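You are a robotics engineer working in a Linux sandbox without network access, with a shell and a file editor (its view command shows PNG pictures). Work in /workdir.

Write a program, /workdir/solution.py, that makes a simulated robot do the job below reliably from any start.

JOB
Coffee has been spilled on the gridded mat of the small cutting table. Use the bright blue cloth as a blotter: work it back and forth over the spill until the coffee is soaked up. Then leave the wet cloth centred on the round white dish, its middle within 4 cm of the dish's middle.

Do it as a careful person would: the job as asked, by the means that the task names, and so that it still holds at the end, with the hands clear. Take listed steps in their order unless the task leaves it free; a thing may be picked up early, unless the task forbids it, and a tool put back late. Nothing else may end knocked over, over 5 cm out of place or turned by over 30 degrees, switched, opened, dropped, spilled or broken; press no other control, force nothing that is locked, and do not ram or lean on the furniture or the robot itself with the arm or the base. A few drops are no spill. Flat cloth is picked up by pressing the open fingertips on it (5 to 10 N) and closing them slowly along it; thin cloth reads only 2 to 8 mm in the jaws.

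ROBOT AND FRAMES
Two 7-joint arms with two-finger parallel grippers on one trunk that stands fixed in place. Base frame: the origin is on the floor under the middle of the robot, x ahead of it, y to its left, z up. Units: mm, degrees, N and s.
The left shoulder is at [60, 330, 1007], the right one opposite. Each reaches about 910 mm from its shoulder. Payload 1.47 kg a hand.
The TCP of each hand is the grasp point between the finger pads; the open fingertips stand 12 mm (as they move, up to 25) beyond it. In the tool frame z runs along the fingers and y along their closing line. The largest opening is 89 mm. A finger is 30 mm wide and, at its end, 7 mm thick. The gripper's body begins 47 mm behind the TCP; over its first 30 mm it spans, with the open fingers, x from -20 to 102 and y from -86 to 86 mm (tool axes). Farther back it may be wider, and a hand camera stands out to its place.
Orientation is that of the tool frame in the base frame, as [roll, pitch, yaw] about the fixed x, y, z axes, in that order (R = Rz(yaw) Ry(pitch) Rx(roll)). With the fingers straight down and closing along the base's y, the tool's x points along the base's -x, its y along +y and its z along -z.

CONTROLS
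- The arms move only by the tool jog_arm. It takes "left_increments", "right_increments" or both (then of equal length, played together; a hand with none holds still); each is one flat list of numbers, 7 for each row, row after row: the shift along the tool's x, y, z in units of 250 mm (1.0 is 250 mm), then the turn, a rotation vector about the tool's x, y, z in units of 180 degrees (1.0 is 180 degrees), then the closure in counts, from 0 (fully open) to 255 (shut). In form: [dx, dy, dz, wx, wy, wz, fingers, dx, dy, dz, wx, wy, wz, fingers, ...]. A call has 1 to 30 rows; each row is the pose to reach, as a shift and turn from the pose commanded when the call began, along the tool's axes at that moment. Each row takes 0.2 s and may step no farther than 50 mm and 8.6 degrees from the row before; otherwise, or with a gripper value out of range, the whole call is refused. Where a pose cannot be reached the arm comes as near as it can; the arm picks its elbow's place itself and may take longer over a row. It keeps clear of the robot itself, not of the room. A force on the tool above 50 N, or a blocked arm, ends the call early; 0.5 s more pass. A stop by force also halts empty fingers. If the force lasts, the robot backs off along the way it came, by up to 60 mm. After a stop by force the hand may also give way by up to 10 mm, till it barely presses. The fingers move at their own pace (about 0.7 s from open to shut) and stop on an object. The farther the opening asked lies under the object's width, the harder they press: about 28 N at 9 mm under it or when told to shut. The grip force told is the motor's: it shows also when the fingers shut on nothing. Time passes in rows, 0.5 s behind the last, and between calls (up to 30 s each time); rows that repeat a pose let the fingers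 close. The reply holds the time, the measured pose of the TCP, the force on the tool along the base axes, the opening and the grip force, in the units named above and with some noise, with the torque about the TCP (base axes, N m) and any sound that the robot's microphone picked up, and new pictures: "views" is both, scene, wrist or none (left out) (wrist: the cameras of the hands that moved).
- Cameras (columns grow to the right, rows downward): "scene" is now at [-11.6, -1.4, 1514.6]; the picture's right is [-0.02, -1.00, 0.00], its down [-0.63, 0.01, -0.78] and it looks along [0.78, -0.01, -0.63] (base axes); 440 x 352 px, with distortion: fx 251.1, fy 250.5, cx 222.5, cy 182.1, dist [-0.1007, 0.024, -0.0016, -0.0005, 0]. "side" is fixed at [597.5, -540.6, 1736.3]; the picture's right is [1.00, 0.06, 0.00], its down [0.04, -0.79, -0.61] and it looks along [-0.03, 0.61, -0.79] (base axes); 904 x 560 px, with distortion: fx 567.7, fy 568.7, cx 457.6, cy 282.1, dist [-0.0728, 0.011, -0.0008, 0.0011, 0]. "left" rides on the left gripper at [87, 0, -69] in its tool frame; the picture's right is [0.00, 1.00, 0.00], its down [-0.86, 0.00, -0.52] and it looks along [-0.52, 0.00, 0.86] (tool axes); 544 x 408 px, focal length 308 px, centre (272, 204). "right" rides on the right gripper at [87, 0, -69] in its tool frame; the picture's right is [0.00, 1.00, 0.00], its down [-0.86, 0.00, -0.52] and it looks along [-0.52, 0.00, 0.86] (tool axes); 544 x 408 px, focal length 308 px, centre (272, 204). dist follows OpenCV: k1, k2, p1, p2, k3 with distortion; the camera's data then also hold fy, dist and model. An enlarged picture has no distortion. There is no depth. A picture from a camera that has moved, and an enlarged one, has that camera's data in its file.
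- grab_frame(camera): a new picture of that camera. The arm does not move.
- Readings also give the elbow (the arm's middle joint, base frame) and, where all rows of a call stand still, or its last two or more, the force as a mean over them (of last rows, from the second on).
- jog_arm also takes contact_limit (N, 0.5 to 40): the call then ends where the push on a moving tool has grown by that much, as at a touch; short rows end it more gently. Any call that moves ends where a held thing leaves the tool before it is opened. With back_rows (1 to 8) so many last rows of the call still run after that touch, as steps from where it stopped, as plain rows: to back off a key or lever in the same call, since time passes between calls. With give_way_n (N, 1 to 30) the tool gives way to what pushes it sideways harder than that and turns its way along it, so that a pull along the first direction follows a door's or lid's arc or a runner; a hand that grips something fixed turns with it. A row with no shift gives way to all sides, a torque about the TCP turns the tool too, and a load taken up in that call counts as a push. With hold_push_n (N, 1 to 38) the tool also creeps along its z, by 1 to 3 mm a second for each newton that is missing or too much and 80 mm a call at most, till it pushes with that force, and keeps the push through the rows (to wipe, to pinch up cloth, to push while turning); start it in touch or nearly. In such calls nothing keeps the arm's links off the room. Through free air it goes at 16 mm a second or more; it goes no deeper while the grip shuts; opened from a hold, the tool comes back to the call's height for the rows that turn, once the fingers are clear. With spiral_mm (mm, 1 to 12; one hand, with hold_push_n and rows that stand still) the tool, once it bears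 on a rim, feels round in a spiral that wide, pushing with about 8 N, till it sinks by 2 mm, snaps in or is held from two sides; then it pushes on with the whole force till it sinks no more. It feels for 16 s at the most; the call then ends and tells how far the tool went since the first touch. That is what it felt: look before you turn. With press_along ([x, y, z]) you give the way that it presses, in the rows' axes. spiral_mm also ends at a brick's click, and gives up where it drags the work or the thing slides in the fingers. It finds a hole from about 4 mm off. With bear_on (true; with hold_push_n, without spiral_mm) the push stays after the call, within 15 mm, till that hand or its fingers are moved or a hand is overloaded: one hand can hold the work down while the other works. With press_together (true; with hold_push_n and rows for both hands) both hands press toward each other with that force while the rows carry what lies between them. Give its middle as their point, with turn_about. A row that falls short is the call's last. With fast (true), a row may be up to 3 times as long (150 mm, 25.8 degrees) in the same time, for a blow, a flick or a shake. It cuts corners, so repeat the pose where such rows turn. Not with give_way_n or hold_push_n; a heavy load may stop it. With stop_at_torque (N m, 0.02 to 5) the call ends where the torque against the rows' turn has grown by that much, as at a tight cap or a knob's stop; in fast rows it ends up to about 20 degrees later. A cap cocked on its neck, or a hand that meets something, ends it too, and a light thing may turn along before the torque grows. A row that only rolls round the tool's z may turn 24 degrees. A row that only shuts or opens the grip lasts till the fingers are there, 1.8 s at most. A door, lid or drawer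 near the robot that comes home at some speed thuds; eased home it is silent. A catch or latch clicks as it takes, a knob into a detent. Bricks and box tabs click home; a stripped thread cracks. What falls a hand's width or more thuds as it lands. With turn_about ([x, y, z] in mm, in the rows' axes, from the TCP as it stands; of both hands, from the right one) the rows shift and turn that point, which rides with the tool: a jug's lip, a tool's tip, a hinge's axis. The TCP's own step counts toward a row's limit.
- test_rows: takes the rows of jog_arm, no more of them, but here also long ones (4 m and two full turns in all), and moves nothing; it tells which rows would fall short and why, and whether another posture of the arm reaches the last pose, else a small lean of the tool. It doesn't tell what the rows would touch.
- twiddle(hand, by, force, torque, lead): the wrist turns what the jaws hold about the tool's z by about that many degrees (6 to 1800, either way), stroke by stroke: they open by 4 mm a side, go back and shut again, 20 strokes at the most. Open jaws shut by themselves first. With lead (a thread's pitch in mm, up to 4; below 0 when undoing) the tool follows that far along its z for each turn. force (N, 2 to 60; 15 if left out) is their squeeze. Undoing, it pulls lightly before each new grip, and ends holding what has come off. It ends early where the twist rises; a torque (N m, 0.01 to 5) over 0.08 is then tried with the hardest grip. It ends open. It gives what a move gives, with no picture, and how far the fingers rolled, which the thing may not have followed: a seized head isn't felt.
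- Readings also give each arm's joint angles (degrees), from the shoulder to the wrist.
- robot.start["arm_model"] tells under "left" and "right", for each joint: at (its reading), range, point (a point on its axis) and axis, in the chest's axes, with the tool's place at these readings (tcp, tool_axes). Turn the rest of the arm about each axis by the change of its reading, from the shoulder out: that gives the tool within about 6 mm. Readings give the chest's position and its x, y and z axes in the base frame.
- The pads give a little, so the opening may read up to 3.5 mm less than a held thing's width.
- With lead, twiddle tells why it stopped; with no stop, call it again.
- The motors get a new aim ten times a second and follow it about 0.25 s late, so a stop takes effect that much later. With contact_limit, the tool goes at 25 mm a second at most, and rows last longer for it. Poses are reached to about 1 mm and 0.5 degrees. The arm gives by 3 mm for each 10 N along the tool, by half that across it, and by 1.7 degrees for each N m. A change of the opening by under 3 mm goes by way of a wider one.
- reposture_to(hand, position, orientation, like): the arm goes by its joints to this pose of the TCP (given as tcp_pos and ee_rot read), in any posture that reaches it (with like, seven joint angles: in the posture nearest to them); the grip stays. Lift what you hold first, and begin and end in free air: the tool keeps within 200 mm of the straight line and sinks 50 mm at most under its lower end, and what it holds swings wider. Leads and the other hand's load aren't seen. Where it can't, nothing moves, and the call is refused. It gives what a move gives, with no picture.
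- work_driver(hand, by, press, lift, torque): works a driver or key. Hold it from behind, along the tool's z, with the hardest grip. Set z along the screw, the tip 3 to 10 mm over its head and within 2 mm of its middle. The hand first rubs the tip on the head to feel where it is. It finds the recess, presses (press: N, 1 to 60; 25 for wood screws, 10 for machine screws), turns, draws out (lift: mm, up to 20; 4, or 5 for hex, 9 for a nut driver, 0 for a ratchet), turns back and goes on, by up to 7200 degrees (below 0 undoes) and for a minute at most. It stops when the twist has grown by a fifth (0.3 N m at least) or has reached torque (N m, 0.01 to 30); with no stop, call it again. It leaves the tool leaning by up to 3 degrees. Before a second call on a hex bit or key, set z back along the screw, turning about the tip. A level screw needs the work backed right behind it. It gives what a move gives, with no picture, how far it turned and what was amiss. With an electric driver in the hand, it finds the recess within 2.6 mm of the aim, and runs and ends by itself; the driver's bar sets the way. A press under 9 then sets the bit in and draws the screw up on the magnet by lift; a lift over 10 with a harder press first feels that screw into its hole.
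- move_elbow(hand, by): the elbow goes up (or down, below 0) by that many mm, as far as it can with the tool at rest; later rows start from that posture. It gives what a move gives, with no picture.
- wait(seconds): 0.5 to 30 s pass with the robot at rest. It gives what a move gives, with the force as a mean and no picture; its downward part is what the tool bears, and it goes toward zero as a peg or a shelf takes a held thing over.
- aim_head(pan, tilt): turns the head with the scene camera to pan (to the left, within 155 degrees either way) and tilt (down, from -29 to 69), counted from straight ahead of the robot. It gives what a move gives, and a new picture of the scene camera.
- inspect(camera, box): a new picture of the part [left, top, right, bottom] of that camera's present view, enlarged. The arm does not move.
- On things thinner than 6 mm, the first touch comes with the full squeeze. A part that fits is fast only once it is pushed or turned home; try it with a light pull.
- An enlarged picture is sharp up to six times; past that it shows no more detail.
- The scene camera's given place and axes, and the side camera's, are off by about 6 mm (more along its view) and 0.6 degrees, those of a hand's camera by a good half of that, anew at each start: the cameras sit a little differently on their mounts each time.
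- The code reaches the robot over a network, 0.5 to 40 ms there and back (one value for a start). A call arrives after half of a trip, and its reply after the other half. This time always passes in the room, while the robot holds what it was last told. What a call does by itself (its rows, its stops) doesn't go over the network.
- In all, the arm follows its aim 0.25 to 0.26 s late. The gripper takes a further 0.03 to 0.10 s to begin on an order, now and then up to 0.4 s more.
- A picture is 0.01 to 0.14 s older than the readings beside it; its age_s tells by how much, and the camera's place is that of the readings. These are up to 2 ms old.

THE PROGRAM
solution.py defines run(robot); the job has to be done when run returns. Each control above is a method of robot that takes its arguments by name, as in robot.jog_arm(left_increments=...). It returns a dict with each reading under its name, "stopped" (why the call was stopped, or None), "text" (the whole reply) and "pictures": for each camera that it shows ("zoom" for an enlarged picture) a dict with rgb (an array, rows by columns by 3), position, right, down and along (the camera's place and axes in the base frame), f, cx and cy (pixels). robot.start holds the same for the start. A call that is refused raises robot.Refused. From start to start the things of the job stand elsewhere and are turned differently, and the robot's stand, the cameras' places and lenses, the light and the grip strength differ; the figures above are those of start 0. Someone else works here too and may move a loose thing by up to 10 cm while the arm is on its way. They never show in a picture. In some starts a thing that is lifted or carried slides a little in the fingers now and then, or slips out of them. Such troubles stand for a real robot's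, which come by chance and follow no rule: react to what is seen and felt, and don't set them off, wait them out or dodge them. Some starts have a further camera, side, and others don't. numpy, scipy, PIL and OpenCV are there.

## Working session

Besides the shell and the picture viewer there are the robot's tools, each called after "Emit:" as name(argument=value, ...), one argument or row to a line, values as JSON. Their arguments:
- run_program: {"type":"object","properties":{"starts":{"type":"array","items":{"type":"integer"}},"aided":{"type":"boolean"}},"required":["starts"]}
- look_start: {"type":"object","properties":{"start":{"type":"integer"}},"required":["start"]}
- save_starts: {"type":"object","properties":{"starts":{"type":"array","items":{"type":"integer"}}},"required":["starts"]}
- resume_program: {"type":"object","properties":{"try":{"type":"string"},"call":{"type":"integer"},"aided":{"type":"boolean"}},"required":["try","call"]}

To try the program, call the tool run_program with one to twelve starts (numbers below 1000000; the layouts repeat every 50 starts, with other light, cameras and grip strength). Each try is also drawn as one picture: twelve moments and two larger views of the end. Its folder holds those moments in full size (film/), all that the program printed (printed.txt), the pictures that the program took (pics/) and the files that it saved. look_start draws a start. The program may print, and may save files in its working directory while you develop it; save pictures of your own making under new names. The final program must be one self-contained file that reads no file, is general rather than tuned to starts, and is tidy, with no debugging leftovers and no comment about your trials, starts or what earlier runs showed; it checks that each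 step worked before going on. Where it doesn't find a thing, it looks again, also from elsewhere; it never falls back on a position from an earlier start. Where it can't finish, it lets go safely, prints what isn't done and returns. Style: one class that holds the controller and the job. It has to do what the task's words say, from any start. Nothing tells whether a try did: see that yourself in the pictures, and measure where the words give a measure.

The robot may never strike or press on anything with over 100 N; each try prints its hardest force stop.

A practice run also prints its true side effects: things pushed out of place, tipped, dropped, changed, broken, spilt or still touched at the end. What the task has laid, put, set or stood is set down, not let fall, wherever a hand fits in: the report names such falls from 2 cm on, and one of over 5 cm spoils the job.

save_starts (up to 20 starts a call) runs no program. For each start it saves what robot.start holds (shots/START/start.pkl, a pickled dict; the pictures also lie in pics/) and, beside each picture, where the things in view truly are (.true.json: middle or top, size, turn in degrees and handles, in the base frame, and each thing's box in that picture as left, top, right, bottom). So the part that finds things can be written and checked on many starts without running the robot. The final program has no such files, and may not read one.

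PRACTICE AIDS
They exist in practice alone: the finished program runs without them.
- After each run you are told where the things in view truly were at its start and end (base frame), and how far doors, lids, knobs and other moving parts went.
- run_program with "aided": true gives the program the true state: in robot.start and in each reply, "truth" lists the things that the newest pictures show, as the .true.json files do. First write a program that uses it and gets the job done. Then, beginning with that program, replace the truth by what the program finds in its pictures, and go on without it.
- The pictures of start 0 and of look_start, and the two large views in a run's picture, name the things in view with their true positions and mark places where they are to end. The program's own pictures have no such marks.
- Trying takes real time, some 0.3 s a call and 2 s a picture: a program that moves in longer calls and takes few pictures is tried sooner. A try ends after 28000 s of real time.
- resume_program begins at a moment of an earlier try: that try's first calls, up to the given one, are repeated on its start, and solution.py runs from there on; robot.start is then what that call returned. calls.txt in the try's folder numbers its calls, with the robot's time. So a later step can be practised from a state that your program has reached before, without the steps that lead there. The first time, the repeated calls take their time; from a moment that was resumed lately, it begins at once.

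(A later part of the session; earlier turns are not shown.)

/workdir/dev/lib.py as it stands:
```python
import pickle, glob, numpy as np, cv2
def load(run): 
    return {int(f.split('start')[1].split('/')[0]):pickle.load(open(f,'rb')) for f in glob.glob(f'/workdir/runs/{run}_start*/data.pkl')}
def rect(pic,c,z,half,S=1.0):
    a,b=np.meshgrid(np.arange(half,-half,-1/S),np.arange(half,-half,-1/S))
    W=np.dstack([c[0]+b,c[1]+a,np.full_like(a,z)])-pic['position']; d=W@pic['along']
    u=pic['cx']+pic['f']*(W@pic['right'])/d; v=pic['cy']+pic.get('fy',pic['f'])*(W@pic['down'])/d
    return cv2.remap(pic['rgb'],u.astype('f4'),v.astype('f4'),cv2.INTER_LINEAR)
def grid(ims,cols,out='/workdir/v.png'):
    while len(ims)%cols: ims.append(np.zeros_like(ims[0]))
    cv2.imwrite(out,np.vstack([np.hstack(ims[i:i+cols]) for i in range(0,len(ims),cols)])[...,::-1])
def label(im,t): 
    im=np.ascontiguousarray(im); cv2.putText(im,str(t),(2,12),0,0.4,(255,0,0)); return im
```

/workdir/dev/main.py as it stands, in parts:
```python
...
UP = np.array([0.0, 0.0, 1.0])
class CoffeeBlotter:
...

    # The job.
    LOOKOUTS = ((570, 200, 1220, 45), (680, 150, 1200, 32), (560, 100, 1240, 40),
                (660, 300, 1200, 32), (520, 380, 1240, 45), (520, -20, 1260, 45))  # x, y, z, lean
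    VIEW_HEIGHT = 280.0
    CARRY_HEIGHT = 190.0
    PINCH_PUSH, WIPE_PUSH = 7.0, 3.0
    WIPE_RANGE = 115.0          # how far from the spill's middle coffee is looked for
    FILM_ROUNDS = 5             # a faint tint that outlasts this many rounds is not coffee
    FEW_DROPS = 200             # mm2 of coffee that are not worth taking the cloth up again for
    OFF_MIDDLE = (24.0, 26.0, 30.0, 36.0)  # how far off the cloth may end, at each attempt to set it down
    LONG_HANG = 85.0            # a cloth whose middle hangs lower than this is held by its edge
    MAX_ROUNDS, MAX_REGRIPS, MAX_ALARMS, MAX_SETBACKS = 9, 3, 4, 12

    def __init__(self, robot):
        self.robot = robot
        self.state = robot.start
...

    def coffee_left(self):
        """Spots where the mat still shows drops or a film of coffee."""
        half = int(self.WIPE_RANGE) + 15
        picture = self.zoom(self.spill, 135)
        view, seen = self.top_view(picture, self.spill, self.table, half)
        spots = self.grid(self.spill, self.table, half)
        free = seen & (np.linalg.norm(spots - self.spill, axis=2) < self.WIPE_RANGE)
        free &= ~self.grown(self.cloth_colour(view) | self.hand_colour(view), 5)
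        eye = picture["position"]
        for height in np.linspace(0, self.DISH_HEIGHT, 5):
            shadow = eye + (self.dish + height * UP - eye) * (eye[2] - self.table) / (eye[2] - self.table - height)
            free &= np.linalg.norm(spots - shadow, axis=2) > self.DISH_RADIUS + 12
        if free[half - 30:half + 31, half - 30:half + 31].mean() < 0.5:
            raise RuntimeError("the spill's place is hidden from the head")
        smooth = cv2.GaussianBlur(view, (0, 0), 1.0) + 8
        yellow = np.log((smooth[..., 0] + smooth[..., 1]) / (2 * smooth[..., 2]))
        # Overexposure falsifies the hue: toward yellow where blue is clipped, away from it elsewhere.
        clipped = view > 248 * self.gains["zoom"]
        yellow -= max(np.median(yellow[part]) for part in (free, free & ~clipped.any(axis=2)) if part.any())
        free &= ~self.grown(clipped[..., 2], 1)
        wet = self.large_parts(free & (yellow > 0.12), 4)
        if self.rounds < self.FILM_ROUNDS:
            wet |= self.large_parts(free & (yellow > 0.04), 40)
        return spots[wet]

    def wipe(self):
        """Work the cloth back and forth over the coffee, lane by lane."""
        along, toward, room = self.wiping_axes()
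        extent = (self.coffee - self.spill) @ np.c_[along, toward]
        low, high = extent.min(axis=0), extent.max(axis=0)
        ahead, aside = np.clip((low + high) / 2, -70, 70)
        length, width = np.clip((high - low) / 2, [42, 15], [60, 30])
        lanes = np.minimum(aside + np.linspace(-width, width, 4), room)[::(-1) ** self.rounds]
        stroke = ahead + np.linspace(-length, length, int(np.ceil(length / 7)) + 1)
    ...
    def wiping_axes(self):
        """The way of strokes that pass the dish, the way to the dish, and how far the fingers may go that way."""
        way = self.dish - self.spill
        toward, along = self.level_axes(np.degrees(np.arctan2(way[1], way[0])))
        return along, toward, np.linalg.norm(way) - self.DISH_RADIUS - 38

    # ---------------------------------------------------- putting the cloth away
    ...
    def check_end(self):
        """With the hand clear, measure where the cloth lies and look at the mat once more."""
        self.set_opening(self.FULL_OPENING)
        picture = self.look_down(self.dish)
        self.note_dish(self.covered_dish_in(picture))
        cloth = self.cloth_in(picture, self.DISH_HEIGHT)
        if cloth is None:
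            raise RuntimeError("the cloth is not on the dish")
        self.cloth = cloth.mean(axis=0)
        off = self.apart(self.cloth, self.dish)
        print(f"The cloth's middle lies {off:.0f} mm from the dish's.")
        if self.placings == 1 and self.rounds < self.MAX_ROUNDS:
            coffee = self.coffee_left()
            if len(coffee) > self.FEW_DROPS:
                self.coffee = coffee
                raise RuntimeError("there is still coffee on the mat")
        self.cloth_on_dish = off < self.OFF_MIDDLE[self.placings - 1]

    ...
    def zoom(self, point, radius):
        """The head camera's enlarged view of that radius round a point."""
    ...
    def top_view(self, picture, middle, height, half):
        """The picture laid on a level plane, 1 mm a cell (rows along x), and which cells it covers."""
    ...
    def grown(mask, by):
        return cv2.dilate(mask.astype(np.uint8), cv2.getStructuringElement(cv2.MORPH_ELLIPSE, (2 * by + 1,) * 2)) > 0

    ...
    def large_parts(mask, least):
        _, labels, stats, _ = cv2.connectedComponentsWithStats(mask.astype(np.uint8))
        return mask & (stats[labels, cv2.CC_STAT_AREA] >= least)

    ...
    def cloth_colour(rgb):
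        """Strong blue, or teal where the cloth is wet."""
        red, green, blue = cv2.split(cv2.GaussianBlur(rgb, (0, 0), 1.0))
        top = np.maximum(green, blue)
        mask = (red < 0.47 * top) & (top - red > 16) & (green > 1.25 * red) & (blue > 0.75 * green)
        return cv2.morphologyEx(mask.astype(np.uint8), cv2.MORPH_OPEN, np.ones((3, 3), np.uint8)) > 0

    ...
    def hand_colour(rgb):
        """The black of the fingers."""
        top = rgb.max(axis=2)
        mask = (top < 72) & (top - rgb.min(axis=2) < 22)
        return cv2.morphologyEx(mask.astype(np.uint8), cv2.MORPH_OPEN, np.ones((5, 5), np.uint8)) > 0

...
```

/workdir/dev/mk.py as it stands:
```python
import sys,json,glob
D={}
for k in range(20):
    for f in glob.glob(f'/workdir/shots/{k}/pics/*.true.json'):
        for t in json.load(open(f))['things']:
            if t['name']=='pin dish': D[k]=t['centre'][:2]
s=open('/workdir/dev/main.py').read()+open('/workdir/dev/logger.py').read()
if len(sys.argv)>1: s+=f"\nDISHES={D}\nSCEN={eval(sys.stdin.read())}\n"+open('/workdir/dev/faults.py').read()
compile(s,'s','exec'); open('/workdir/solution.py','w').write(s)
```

```bash
cd /workdir && grep -A34 -m1 "(dropped)" runs/019_start460/log.txt | cut -c1-175; python3 - <<'E'
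import sys; sys.path.insert(0,'dev')
from lib import *
E=pickle.load(open('runs/019_start460/data.pkl','rb')); i=[n for n,e in enumerate(E) if e['tag'].startswith('move<look_down<search_cloth')][1]
grid([label(cv2.resize(e['pic']['rgb'],(400,300)),f"{e['n']} {e['tag']}") for e in E[i:]],5)
E
```

```text
>>> (dropped)
61 [135] move<set_on_dish<set_on_dish p=[576, 330, 1092] lean=10 Fz=0.4 w=0.0 gf=19.9 blue=[585, 268, 921] pin =[576, 329, 919]  
>>> Trying again: the cloth has slipped out of the fingers
62 [137] set_opening<pick_up_cloth p=[576, 330, 1092] lean=10 Fz=1.0 w=88.8 gf=0.2 blue=[585, 268, 921] pin =[576, 329, 919]  
63 [139] move<look_down<search_cloth<search_cloth<pick_up_cloth p=[476, 329, 1182] lean=30 Fz=-0.6 w=88.8 gf=0.1 blue=[585, 268, 921] pin =[576, 329, 919]  
64 [144] move<look_down<search_cloth<search_cloth<pick_up_cloth p=[490, 275, 1182] lean=30 Fz=-0.2 w=88.8 gf=0.0 blue=[585, 268, 921] pin =[576, 329, 919]  
65 [150] move<pick_up_cloth p=[598, 264, 1036] lean=10 Fz=-0.1 w=88.8 gf=0.0 blue=[585, 268, 921] pin =[576, 329, 919]  
66 [152] move<pick_up_cloth p=[603, 252, 982] lean=10 Fz=0.3 w=88.8 gf=0.1 blue=[585, 268, 921] pin =[576, 329, 919]  
67 [154] feel_to<pick_up_cloth p=[604, 250, 957] lean=10 Fz=0.5 w=88.8 gf=0.0 blue=[585, 268, 921] pin =[576, 329, 919]  
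68 [157] feel_to<pick_up_cloth p=[604, 251, 918] lean=10 Fz=1.2 w=88.8 gf=0.2 blue=[585, 268, 918] pin =[576, 329, 919] STOP stopped in row 12 (left hand): the force on the to
69 [170] press<pick_up_cloth p=[603, 251, 930] lean=10 Fz=7.0 w=7.8 gf=11.7 blue=[585, 266, 920] pin =[576, 329, 919]  
70 [172] move<rise<pick_up_cloth p=[604, 252, 1086] lean=10 Fz=0.5 w=7.8 gf=11.4 blue=[591, 268, 1065] pin =[600, 279, 963]  
71 [175] move<hover<hold_aside p=[707, 80, 1092] lean=15 Fz=0.0 w=7.2 gf=10.9 blue=[688, 80, 1069] pin =[616, 231, 919]  
72 inspect zoom<dish_by_head<hold_aside blue=[688, 80, 1069] pin =[616, 231, 919]
73 inspect zoom<cloth_hang blue=[688, 80, 1069] pin =[616, 231, 919]
74 inspect zoom<coffee_left blue=[688, 80, 1069] pin =[616, 231, 919]
>>> After round 3 of wiping, 0 mm2 of the mat are wet.
75 [177] move<hover<sight_dish<set_on_dish<set_on_dish p=[621, 93, 1092] lean=15 Fz=-0.6 w=7.2 gf=11.4 blue=[602, 94, 1069] pin =[616, 231, 919]  
76 inspect zoom<dish_by_head<set_on_dish<set_on_dish blue=[602, 94, 1069] pin =[616, 231, 919]
77 [180] move<set_on_dish<set_on_dish p=[615, 233, 1093] lean=10 Fz=0.9 w=7.2 gf=10.9 blue=[596, 229, 1072] pin =[616, 231, 919]  
78 inspect zoom<dish_by_head<expect_dish<set_on_dish<set_on_dish blue=[596, 229, 1072] pin =[616, 231, 919]
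79 [183] move<set_on_dish<set_on_dish p=[616, 232, 986] lean=10 Fz=-0.1 w=7.2 gf=10.5 blue=[596, 228, 966] pin =[616, 231, 919]  
80 inspect zoom<dish_by_head<expect_dish<set_on_dish<set_on_dish blue=[596, 228, 966] pin =[616, 231, 919]
81 [186] feel_to<set_on_dish<set_on_dish p=[615, 234, 951] lean=10 Fz=0.5 w=7.2 gf=11.3 blue=[594, 228, 939] pin =[616, 231, 919]  
82 inspect zoom<dish_by_head<expect_dish<set_on_dish<set_on_dish blue=[594, 228, 939] pin =[616, 231, 919]
83 [187] set_opening<release<set_on_dish<set_on_dish p=[615, 234, 951] lean=10 Fz=-0.9 w=36.3 gf=0.0 blue=[595, 225, 938] pin =[616, 231, 919]  
84 [190] move<rise<release<set_on_dish<set_on_dish p=[615, 234, 1093] lean=10 Fz=-0.2 w=36.3 gf=0.1 blue=[596, 229, 938] pin =[616, 231, 919]  
85 [191] set_opening<check_end p=[615, 234, 1093] lean=10 Fz=-0.1 w=88.5 gf=0.1 blue=[596, 229, 938] pin =[616, 231, 919]  
86 [193] move<look_down<check_end p=[517, 251, 1182] lean=30 Fz=0.5 w=88.5 gf=0.1 blue=[596, 229, 938] pin =[616, 231, 919]  
>>> The cloth's middle lies 23 mm from the dish's.
87 inspect zoom<coffee_left<check_end blue=[596, 229, 938] pin =[616, 231, 919]
>>> Done: the coffee is soaked up and the cloth lies centred on the dish.
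```

View /workdir/v.png

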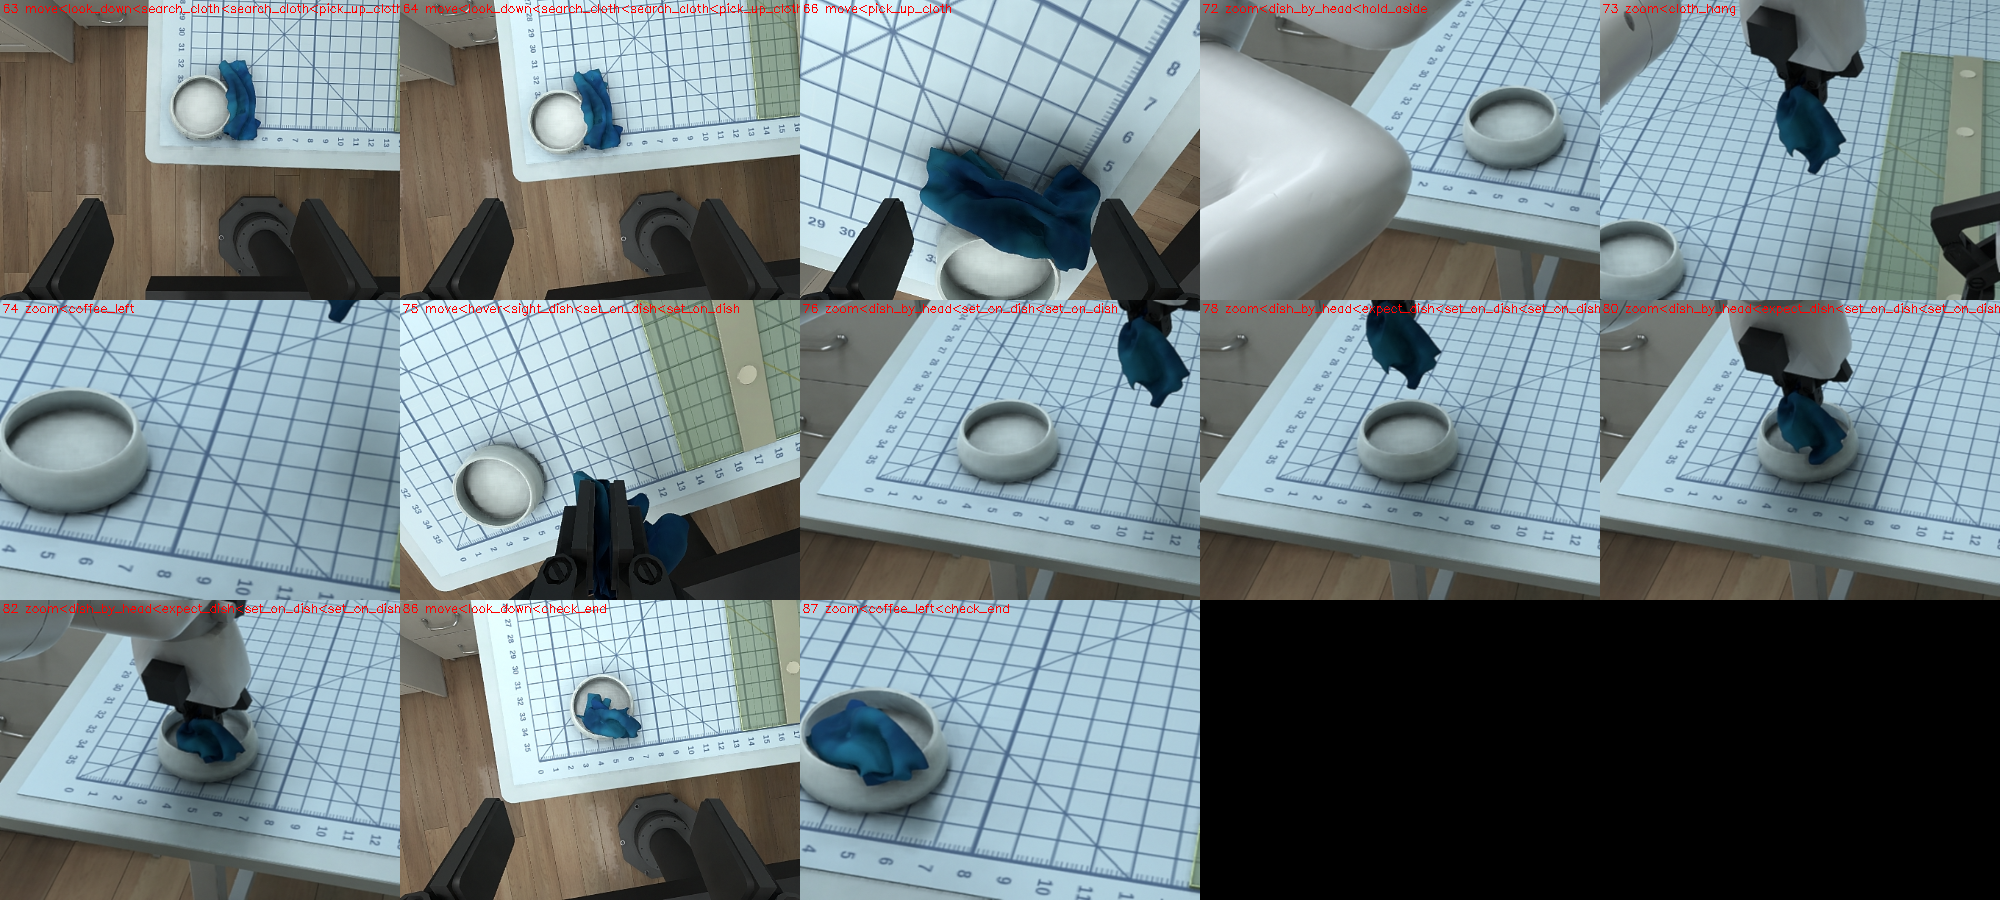

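```bash
cd /workdir && python3 - <<'E'
s=open('dev/main.py').read()
def rep(a,b,n=1):
    global s
    assert s.count(a)==n,(a,s.count(a)); s=s.replace(a,b)
old=s[s.index('    def coffee_left('):s.index('    def wipe(')]
new='''    def coffee_left(self):
        """Spots where the mat still shows drops or a film of coffee."""
        half = int(self.WIPE_RANGE) + 15
        picture = self.zoom(self.spill, 135)
        view, seen = self.top_view(picture, self.spill, self.table, half)
        spots = self.grid(self.spill, self.table, half)
        distance = np.linalg.norm(spots - self.spill, axis=2)
        core = distance < 30
        free = seen & (distance < self.WIPE_RANGE) & ~self.grown(self.cloth_colour(view) | self.hand_colour(view), 5)
        if free[core].mean() < 0.3:
            raise RuntimeError("the spill's place is hidden from the head")
        eye = picture["position"]
        for height in np.linspace(0, self.DISH_HEIGHT, 5):
            hidden = eye + (self.dish + height * UP - eye) * (eye[2] - self.table) / (eye[2] - self.table - height)
            free &= np.linalg.norm(spots - hidden, axis=2) > self.DISH_RADIUS + 12
        smooth = cv2.GaussianBlur(view, (0, 0), 1.0) + 8
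        yellow = np.log((smooth[..., 0] + smooth[..., 1]) / (2 * smooth[..., 2]))
        # Overexposure falsifies the hue: toward yellow where blue is clipped, away from it elsewhere.
        clipped = view > 248 * self.gains["zoom"]
        yellow -= max((np.median(yellow[part]) for part in (free, free & ~clipped.any(axis=2)) if part.any()), default=0)
        free &= ~self.grown(clipped[..., 2], 1)
        wet = self.large_parts(free & (yellow > 0.12), 4)
        if self.rounds < self.FILM_ROUNDS:
            wet |= self.large_parts(free & (yellow > 0.04), 40)
        if self.rounds < self.BLIND_ROUNDS:
            wet |= self.large_parts(core & ~free, 100)
        return spots[wet]

'''
s=s.replace(old,new)
rep('''    FILM_ROUNDS = 5 ''','''    BLIND_ROUNDS = 3            # what cannot be made out of the spill's place is wiped this often
    FILM_ROUNDS = 5 ''')
rep('''        return along, toward, np.linalg.norm(way) - self.DISH_RADIUS - 38
''','''        clearance = max(38 - 4 * self.rounds, 26)
        return along, toward, np.linalg.norm(way) - self.DISH_RADIUS - clearance
''')
rep('''        if self.placings == 1 and self.rounds < self.MAX_ROUNDS:
            coffee = self.coffee_left()
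            if len(coffee) > self.FEW_DROPS:
                self.coffee = coffee
                raise RuntimeError("there is still coffee on the mat")
''','''        if self.placings == 1 and self.rounds < self.MAX_ROUNDS:
            coffee = self.coffee_left(drops_only=True)
            if len(coffee) > self.FEW_DROPS:
                self.coffee = coffee
                raise RuntimeError("there is still coffee on the mat")
''')
rep("    def coffee_left(self):","    def coffee_left(self, drops_only=False):")
rep("if self.rounds < self.FILM_ROUNDS:","if self.rounds < self.FILM_ROUNDS and not drops_only:")
rep("if self.rounds < self.BLIND_ROUNDS:","if self.rounds < self.BLIND_ROUNDS and not drops_only:")
open('dev/main.py','w').write(s)
s=open('dev/faults.py').read()
s+='''    def blind(s, key):
        n = s.count[key] = s.count.get(key, 0) + 1
        a, b = s.sc.get(key, (0, 0)); return a < n <= b
    def puddle_mask(s, p): return None if s.blind('nopuddle') else super().puddle_mask(p)
    def dish_in(s, *a, **k): return None if s.blind('nodish') else super().dish_in(*a, **k)
    def cloth_in(s, *a, **k): return None if s.blind('nocloth') else super().cloth_in(*a, **k)
'''
open('dev/faults.py','w').write(s)
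E
python3 dev/mk.py f <<'E'
{0:{'nopuddle':(0,3)},
 1:{'nopuddle':(0,99)},
 2:{'nodish':(0,99)},
 3:{'movedish':(-10,-72)},
 4:{'nocloth':(0,99)},
 6:{'nodish':(2,7)},
 13:{'movedish':(-15,-85)},
 12:{'movedish':(-40,-55)},
 14:{'nodish':(0,3),'nocloth':(0,2)},
}
E
```

```text
(no output)
```

Emit:
run_program(
  starts=[500,501,502,503,504,506,513,512,514],
  aided=true,
)

```text
start 500: the program ran to its end; ended at 156 s after 74 calls; force stops 0; side effects: none; picture: runs/020_start500/film.png
truly, at the start (base frame, mm): blue batik piece middle [875.0, 210.0, 903.0]; pin dish middle [674.0, 324.0, 919.0], turned -131.0 degrees
truly, at the end (base frame, mm): blue batik piece middle [662.0, 328.0, 933.0]; pin dish middle [674.0, 324.0, 919.0], turned -131.0 degrees
scenario 0 {'nopuddle': (0, 3)}
After round 1 of wiping, 1702 mm2 of the mat are wet.
After round 2 of wiping, 304 mm2 of the mat are wet.
After round 3 of wiping, 0 mm2 of the mat are wet.
The cloth's middle lies 13 mm from the dish's.
Done: the coffee is soaked up and the cloth lies centred on the dish.

start 501: the program ran to its end; ended at 22 s after 7 calls; force stops 0; side effects: none; picture: runs/020_start501/film.png
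truly, at the start (base frame, mm): blue batik piece middle [875.0, 210.0, 903.0]; pin dish middle [731.0, 289.0, 919.0], turned -126.0 degrees
truly, at the end (base frame, mm): blue batik piece middle [875.0, 210.0, 903.0]; pin dish middle [731.0, 289.0, 919.0], turned -126.0 degrees
scenario 1 {'nopuddle': (0, 99)}
Stopped: no spill is to be seen
Not done: the coffee is not all soaked up.
Not done: the cloth is not centred on the dish.

start 502: the program ran to its end; ended at 35 s after 13 calls; force stops 0; side effects: none; picture: runs/020_start502/film.png
truly, at the start (base frame, mm): blue batik piece middle [925.0, 160.0, 903.0]; pin dish middle [772.0, 306.0, 919.0], turned 17.0 degrees
truly, at the end (base frame, mm): blue batik piece middle [925.0, 160.0, 903.0]; pin dish middle [772.0, 306.0, 919.0], turned 17.0 degrees; green quilting ruler middle [892.0, -150.0, 905.0], turned 178.0 degrees
scenario 2 {'nodish': (0, 99)}
Stopped: the dish is not to be seen
Not done: the coffee is not all soaked up.
Not done: the cloth is not centred on the dish.

start 503: the program ran to its end; ended at 166 s after 80 calls; force stops 0; side effects: pin dish was pushed out of place; picture: runs/020_start503/film.png
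truly, at the start (base frame, mm): blue batik piece middle [875.0, 210.0, 903.0]; pin dish middle [662.0, 288.0, 919.0], turned -155.0 degrees
truly, at the end (base frame, mm): blue batik piece middle [656.0, 223.0, 931.0]; pin dish middle [659.0, 216.0, 919.0], turned -165.0 degrees
scenario 3 {'movedish': (-10, -72)}
(dish moved)
After round 1 of wiping, 2900 mm2 of the mat are wet.
After round 2 of wiping, 1244 mm2 of the mat are wet.
After round 3 of wiping, 0 mm2 of the mat are wet.
The cloth's middle lies 9 mm from the dish's.
Done: the coffee is soaked up and the cloth lies centred on the dish.

start 504: the program ran to its end; ended at 391 s after 156 calls; force stops 0; side effects: none; picture: runs/020_start504/film.png
truly, at the start (base frame, mm): blue batik piece middle [875.0, 160.0, 903.0]; pin dish middle [585.0, 247.0, 919.0], turned 166.0 degrees
truly, at the end (base frame, mm): blue batik piece middle [580.0, 244.0, 933.0]; pin dish middle [585.0, 247.0, 919.0], turned 166.0 degrees
scenario 4 {'nocloth': (0, 99)}
Trying again: the cloth is not to be seen
Trying again: the cloth is not to be seen
Trying again: the cloth is not to be seen
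Trying again: the cloth is not to be seen
Trying again: the cloth is not to be seen
Trying again: the cloth is not to be seen
Trying again: the cloth is not to be seen
Trying again: the cloth is not to be seen
Trying again: the cloth is not to be seen
Trying again: the cloth is not to be seen
Trying again: the cloth is not to be seen
Trying again: the cloth is not to be seen
After round 1 of wiping, 634 mm2 of the mat are wet.
After round 2 of wiping, 0 mm2 of the mat are wet.
The cloth's middle lies 6 mm from the dish's.
Done: the coffee is soaked up and the cloth lies centred on the dish.

start 506: the program ran to its end; ended at 173 s after 89 calls; force stops 0; side effects: none; picture: runs/020_start506/film.png
truly, at the start (base frame, mm): blue batik piece middle [825.0, 160.0, 903.0]; pin dish middle [630.0, 249.0, 919.0], turned -128.0 degrees
truly, at the end (base frame, mm): blue batik piece middle [625.0, 260.0, 934.0]; pin dish middle [630.0, 249.0, 919.0], turned -128.0 degrees
scenario 6 {'nodish': (2, 7)}
After round 1 of wiping, 2257 mm2 of the mat are wet.
After round 2 of wiping, 869 mm2 of the mat are wet.
After round 3 of wiping, 42 mm2 of the mat are wet.
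After round 4 of wiping, 0 mm2 of the mat are wet.
The cloth's middle lies 13 mm from the dish's.
Done: the coffee is soaked up and the cloth lies centred on the dish.

start 513: the program ran to its end; ended at 157 s after 76 calls; force stops 0; side effects: pin dish was pushed out of place; picture: runs/020_start513/film.png
truly, at the start (base frame, mm): blue batik piece middle [875.0, 210.0, 903.0]; pin dish middle [598.0, 280.0, 919.0], turned 64.0 degrees
truly, at the end (base frame, mm): blue batik piece middle [582.0, 201.0, 931.0]; pin dish middle [586.0, 192.0, 919.0], turned 61.0 degrees
scenario 13 {'movedish': (-15, -85)}
(dish moved)
After round 1 of wiping, 2492 mm2 of the mat are wet.
After round 2 of wiping, 1529 mm2 of the mat are wet.
After round 3 of wiping, 0 mm2 of the mat are wet.
The cloth's middle lies 10 mm from the dish's.
Done: the coffee is soaked up and the cloth lies centred on the dish.

start 512: the program ran to its end; ended at 154 s after 76 calls; force stops 0; side effects: pin dish was pushed out of place; picture: runs/020_start512/film.png
truly, at the start (base frame, mm): blue batik piece middle [875.0, 210.0, 903.0]; pin dish middle [745.0, 261.0, 919.0], turned 8.0 degrees
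truly, at the end (base frame, mm): blue batik piece middle [707.0, 197.0, 932.0]; pin dish middle [711.0, 202.0, 919.0], turned 2.0 degrees
scenario 12 {'movedish': (-40, -55)}
(dish moved)
After round 1 of wiping, 779 mm2 of the mat are wet.
After round 2 of wiping, 356 mm2 of the mat are wet.
After round 3 of wiping, 0 mm2 of the mat are wet.
The cloth's middle lies 11 mm from the dish's.
Done: the coffee is soaked up and the cloth lies centred on the dish.

start 514: the program ran to its end; ended at 3 s after 1 calls; force stops 0; side effects: none; picture: runs/020_start514/film.png
truly, at the start (base frame, mm): blue batik piece middle [925.0, 260.0, 903.0]; pin dish middle [628.0, 403.0, 919.0], turned 172.0 degrees
truly, at the end (base frame, mm): blue batik piece middle [925.0, 260.0, 903.0]; pin dish middle [628.0, 403.0, 919.0], turned 172.0 degrees
scenario 14 {'nodish': (0, 3), 'nocloth': (0, 2)}
Stopped: the arm fell short of its aim
Not done: the coffee is not all soaked up.
Not done: the cloth is not centred on the dish.
```

```bash
cd /workdir; ls; ls runs | tail -20; cat runs/020_start514/log.txt; cat runs/020_start514/calls.txt; cat runs/020_start514/printed.txt
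```

```text
dev
m_left.png
m_scene.png
m_side.png
mont.py
pics
runs
shots
solution.py
start0
summ.py
v.png
v2.png
019_start451
019_start452
019_start453
019_start454
019_start456
019_start457
019_start458
019_start460
019_start462
019_start465
019_start469
020_start500
020_start501
020_start502
020_start503
020_start504
020_start506
020_start512
020_start513
020_start514
>>> scenario 14 {'nodish': (0, 3), 'nocloth': (0, 2)}
1 [3] move<survey p=[412, 256, 1174] lean=-0 Fz=0.1 w=88.8 gf=0.0 blue=[925, 260, 903] pin =[628, 403, 919]  
>>> Stopped: the arm fell short of its aim
>>> Not done: the coffee is not all soaked up.
>>> Not done: the cloth is not centred on the dish.
1 2.8 s jog_arm
scenario 14 {'nodish': (0, 3), 'nocloth': (0, 2)}
Stopped: the arm fell short of its aim
Not done: the coffee is not all soaked up.
Not done: the cloth is not centred on the dish.
```

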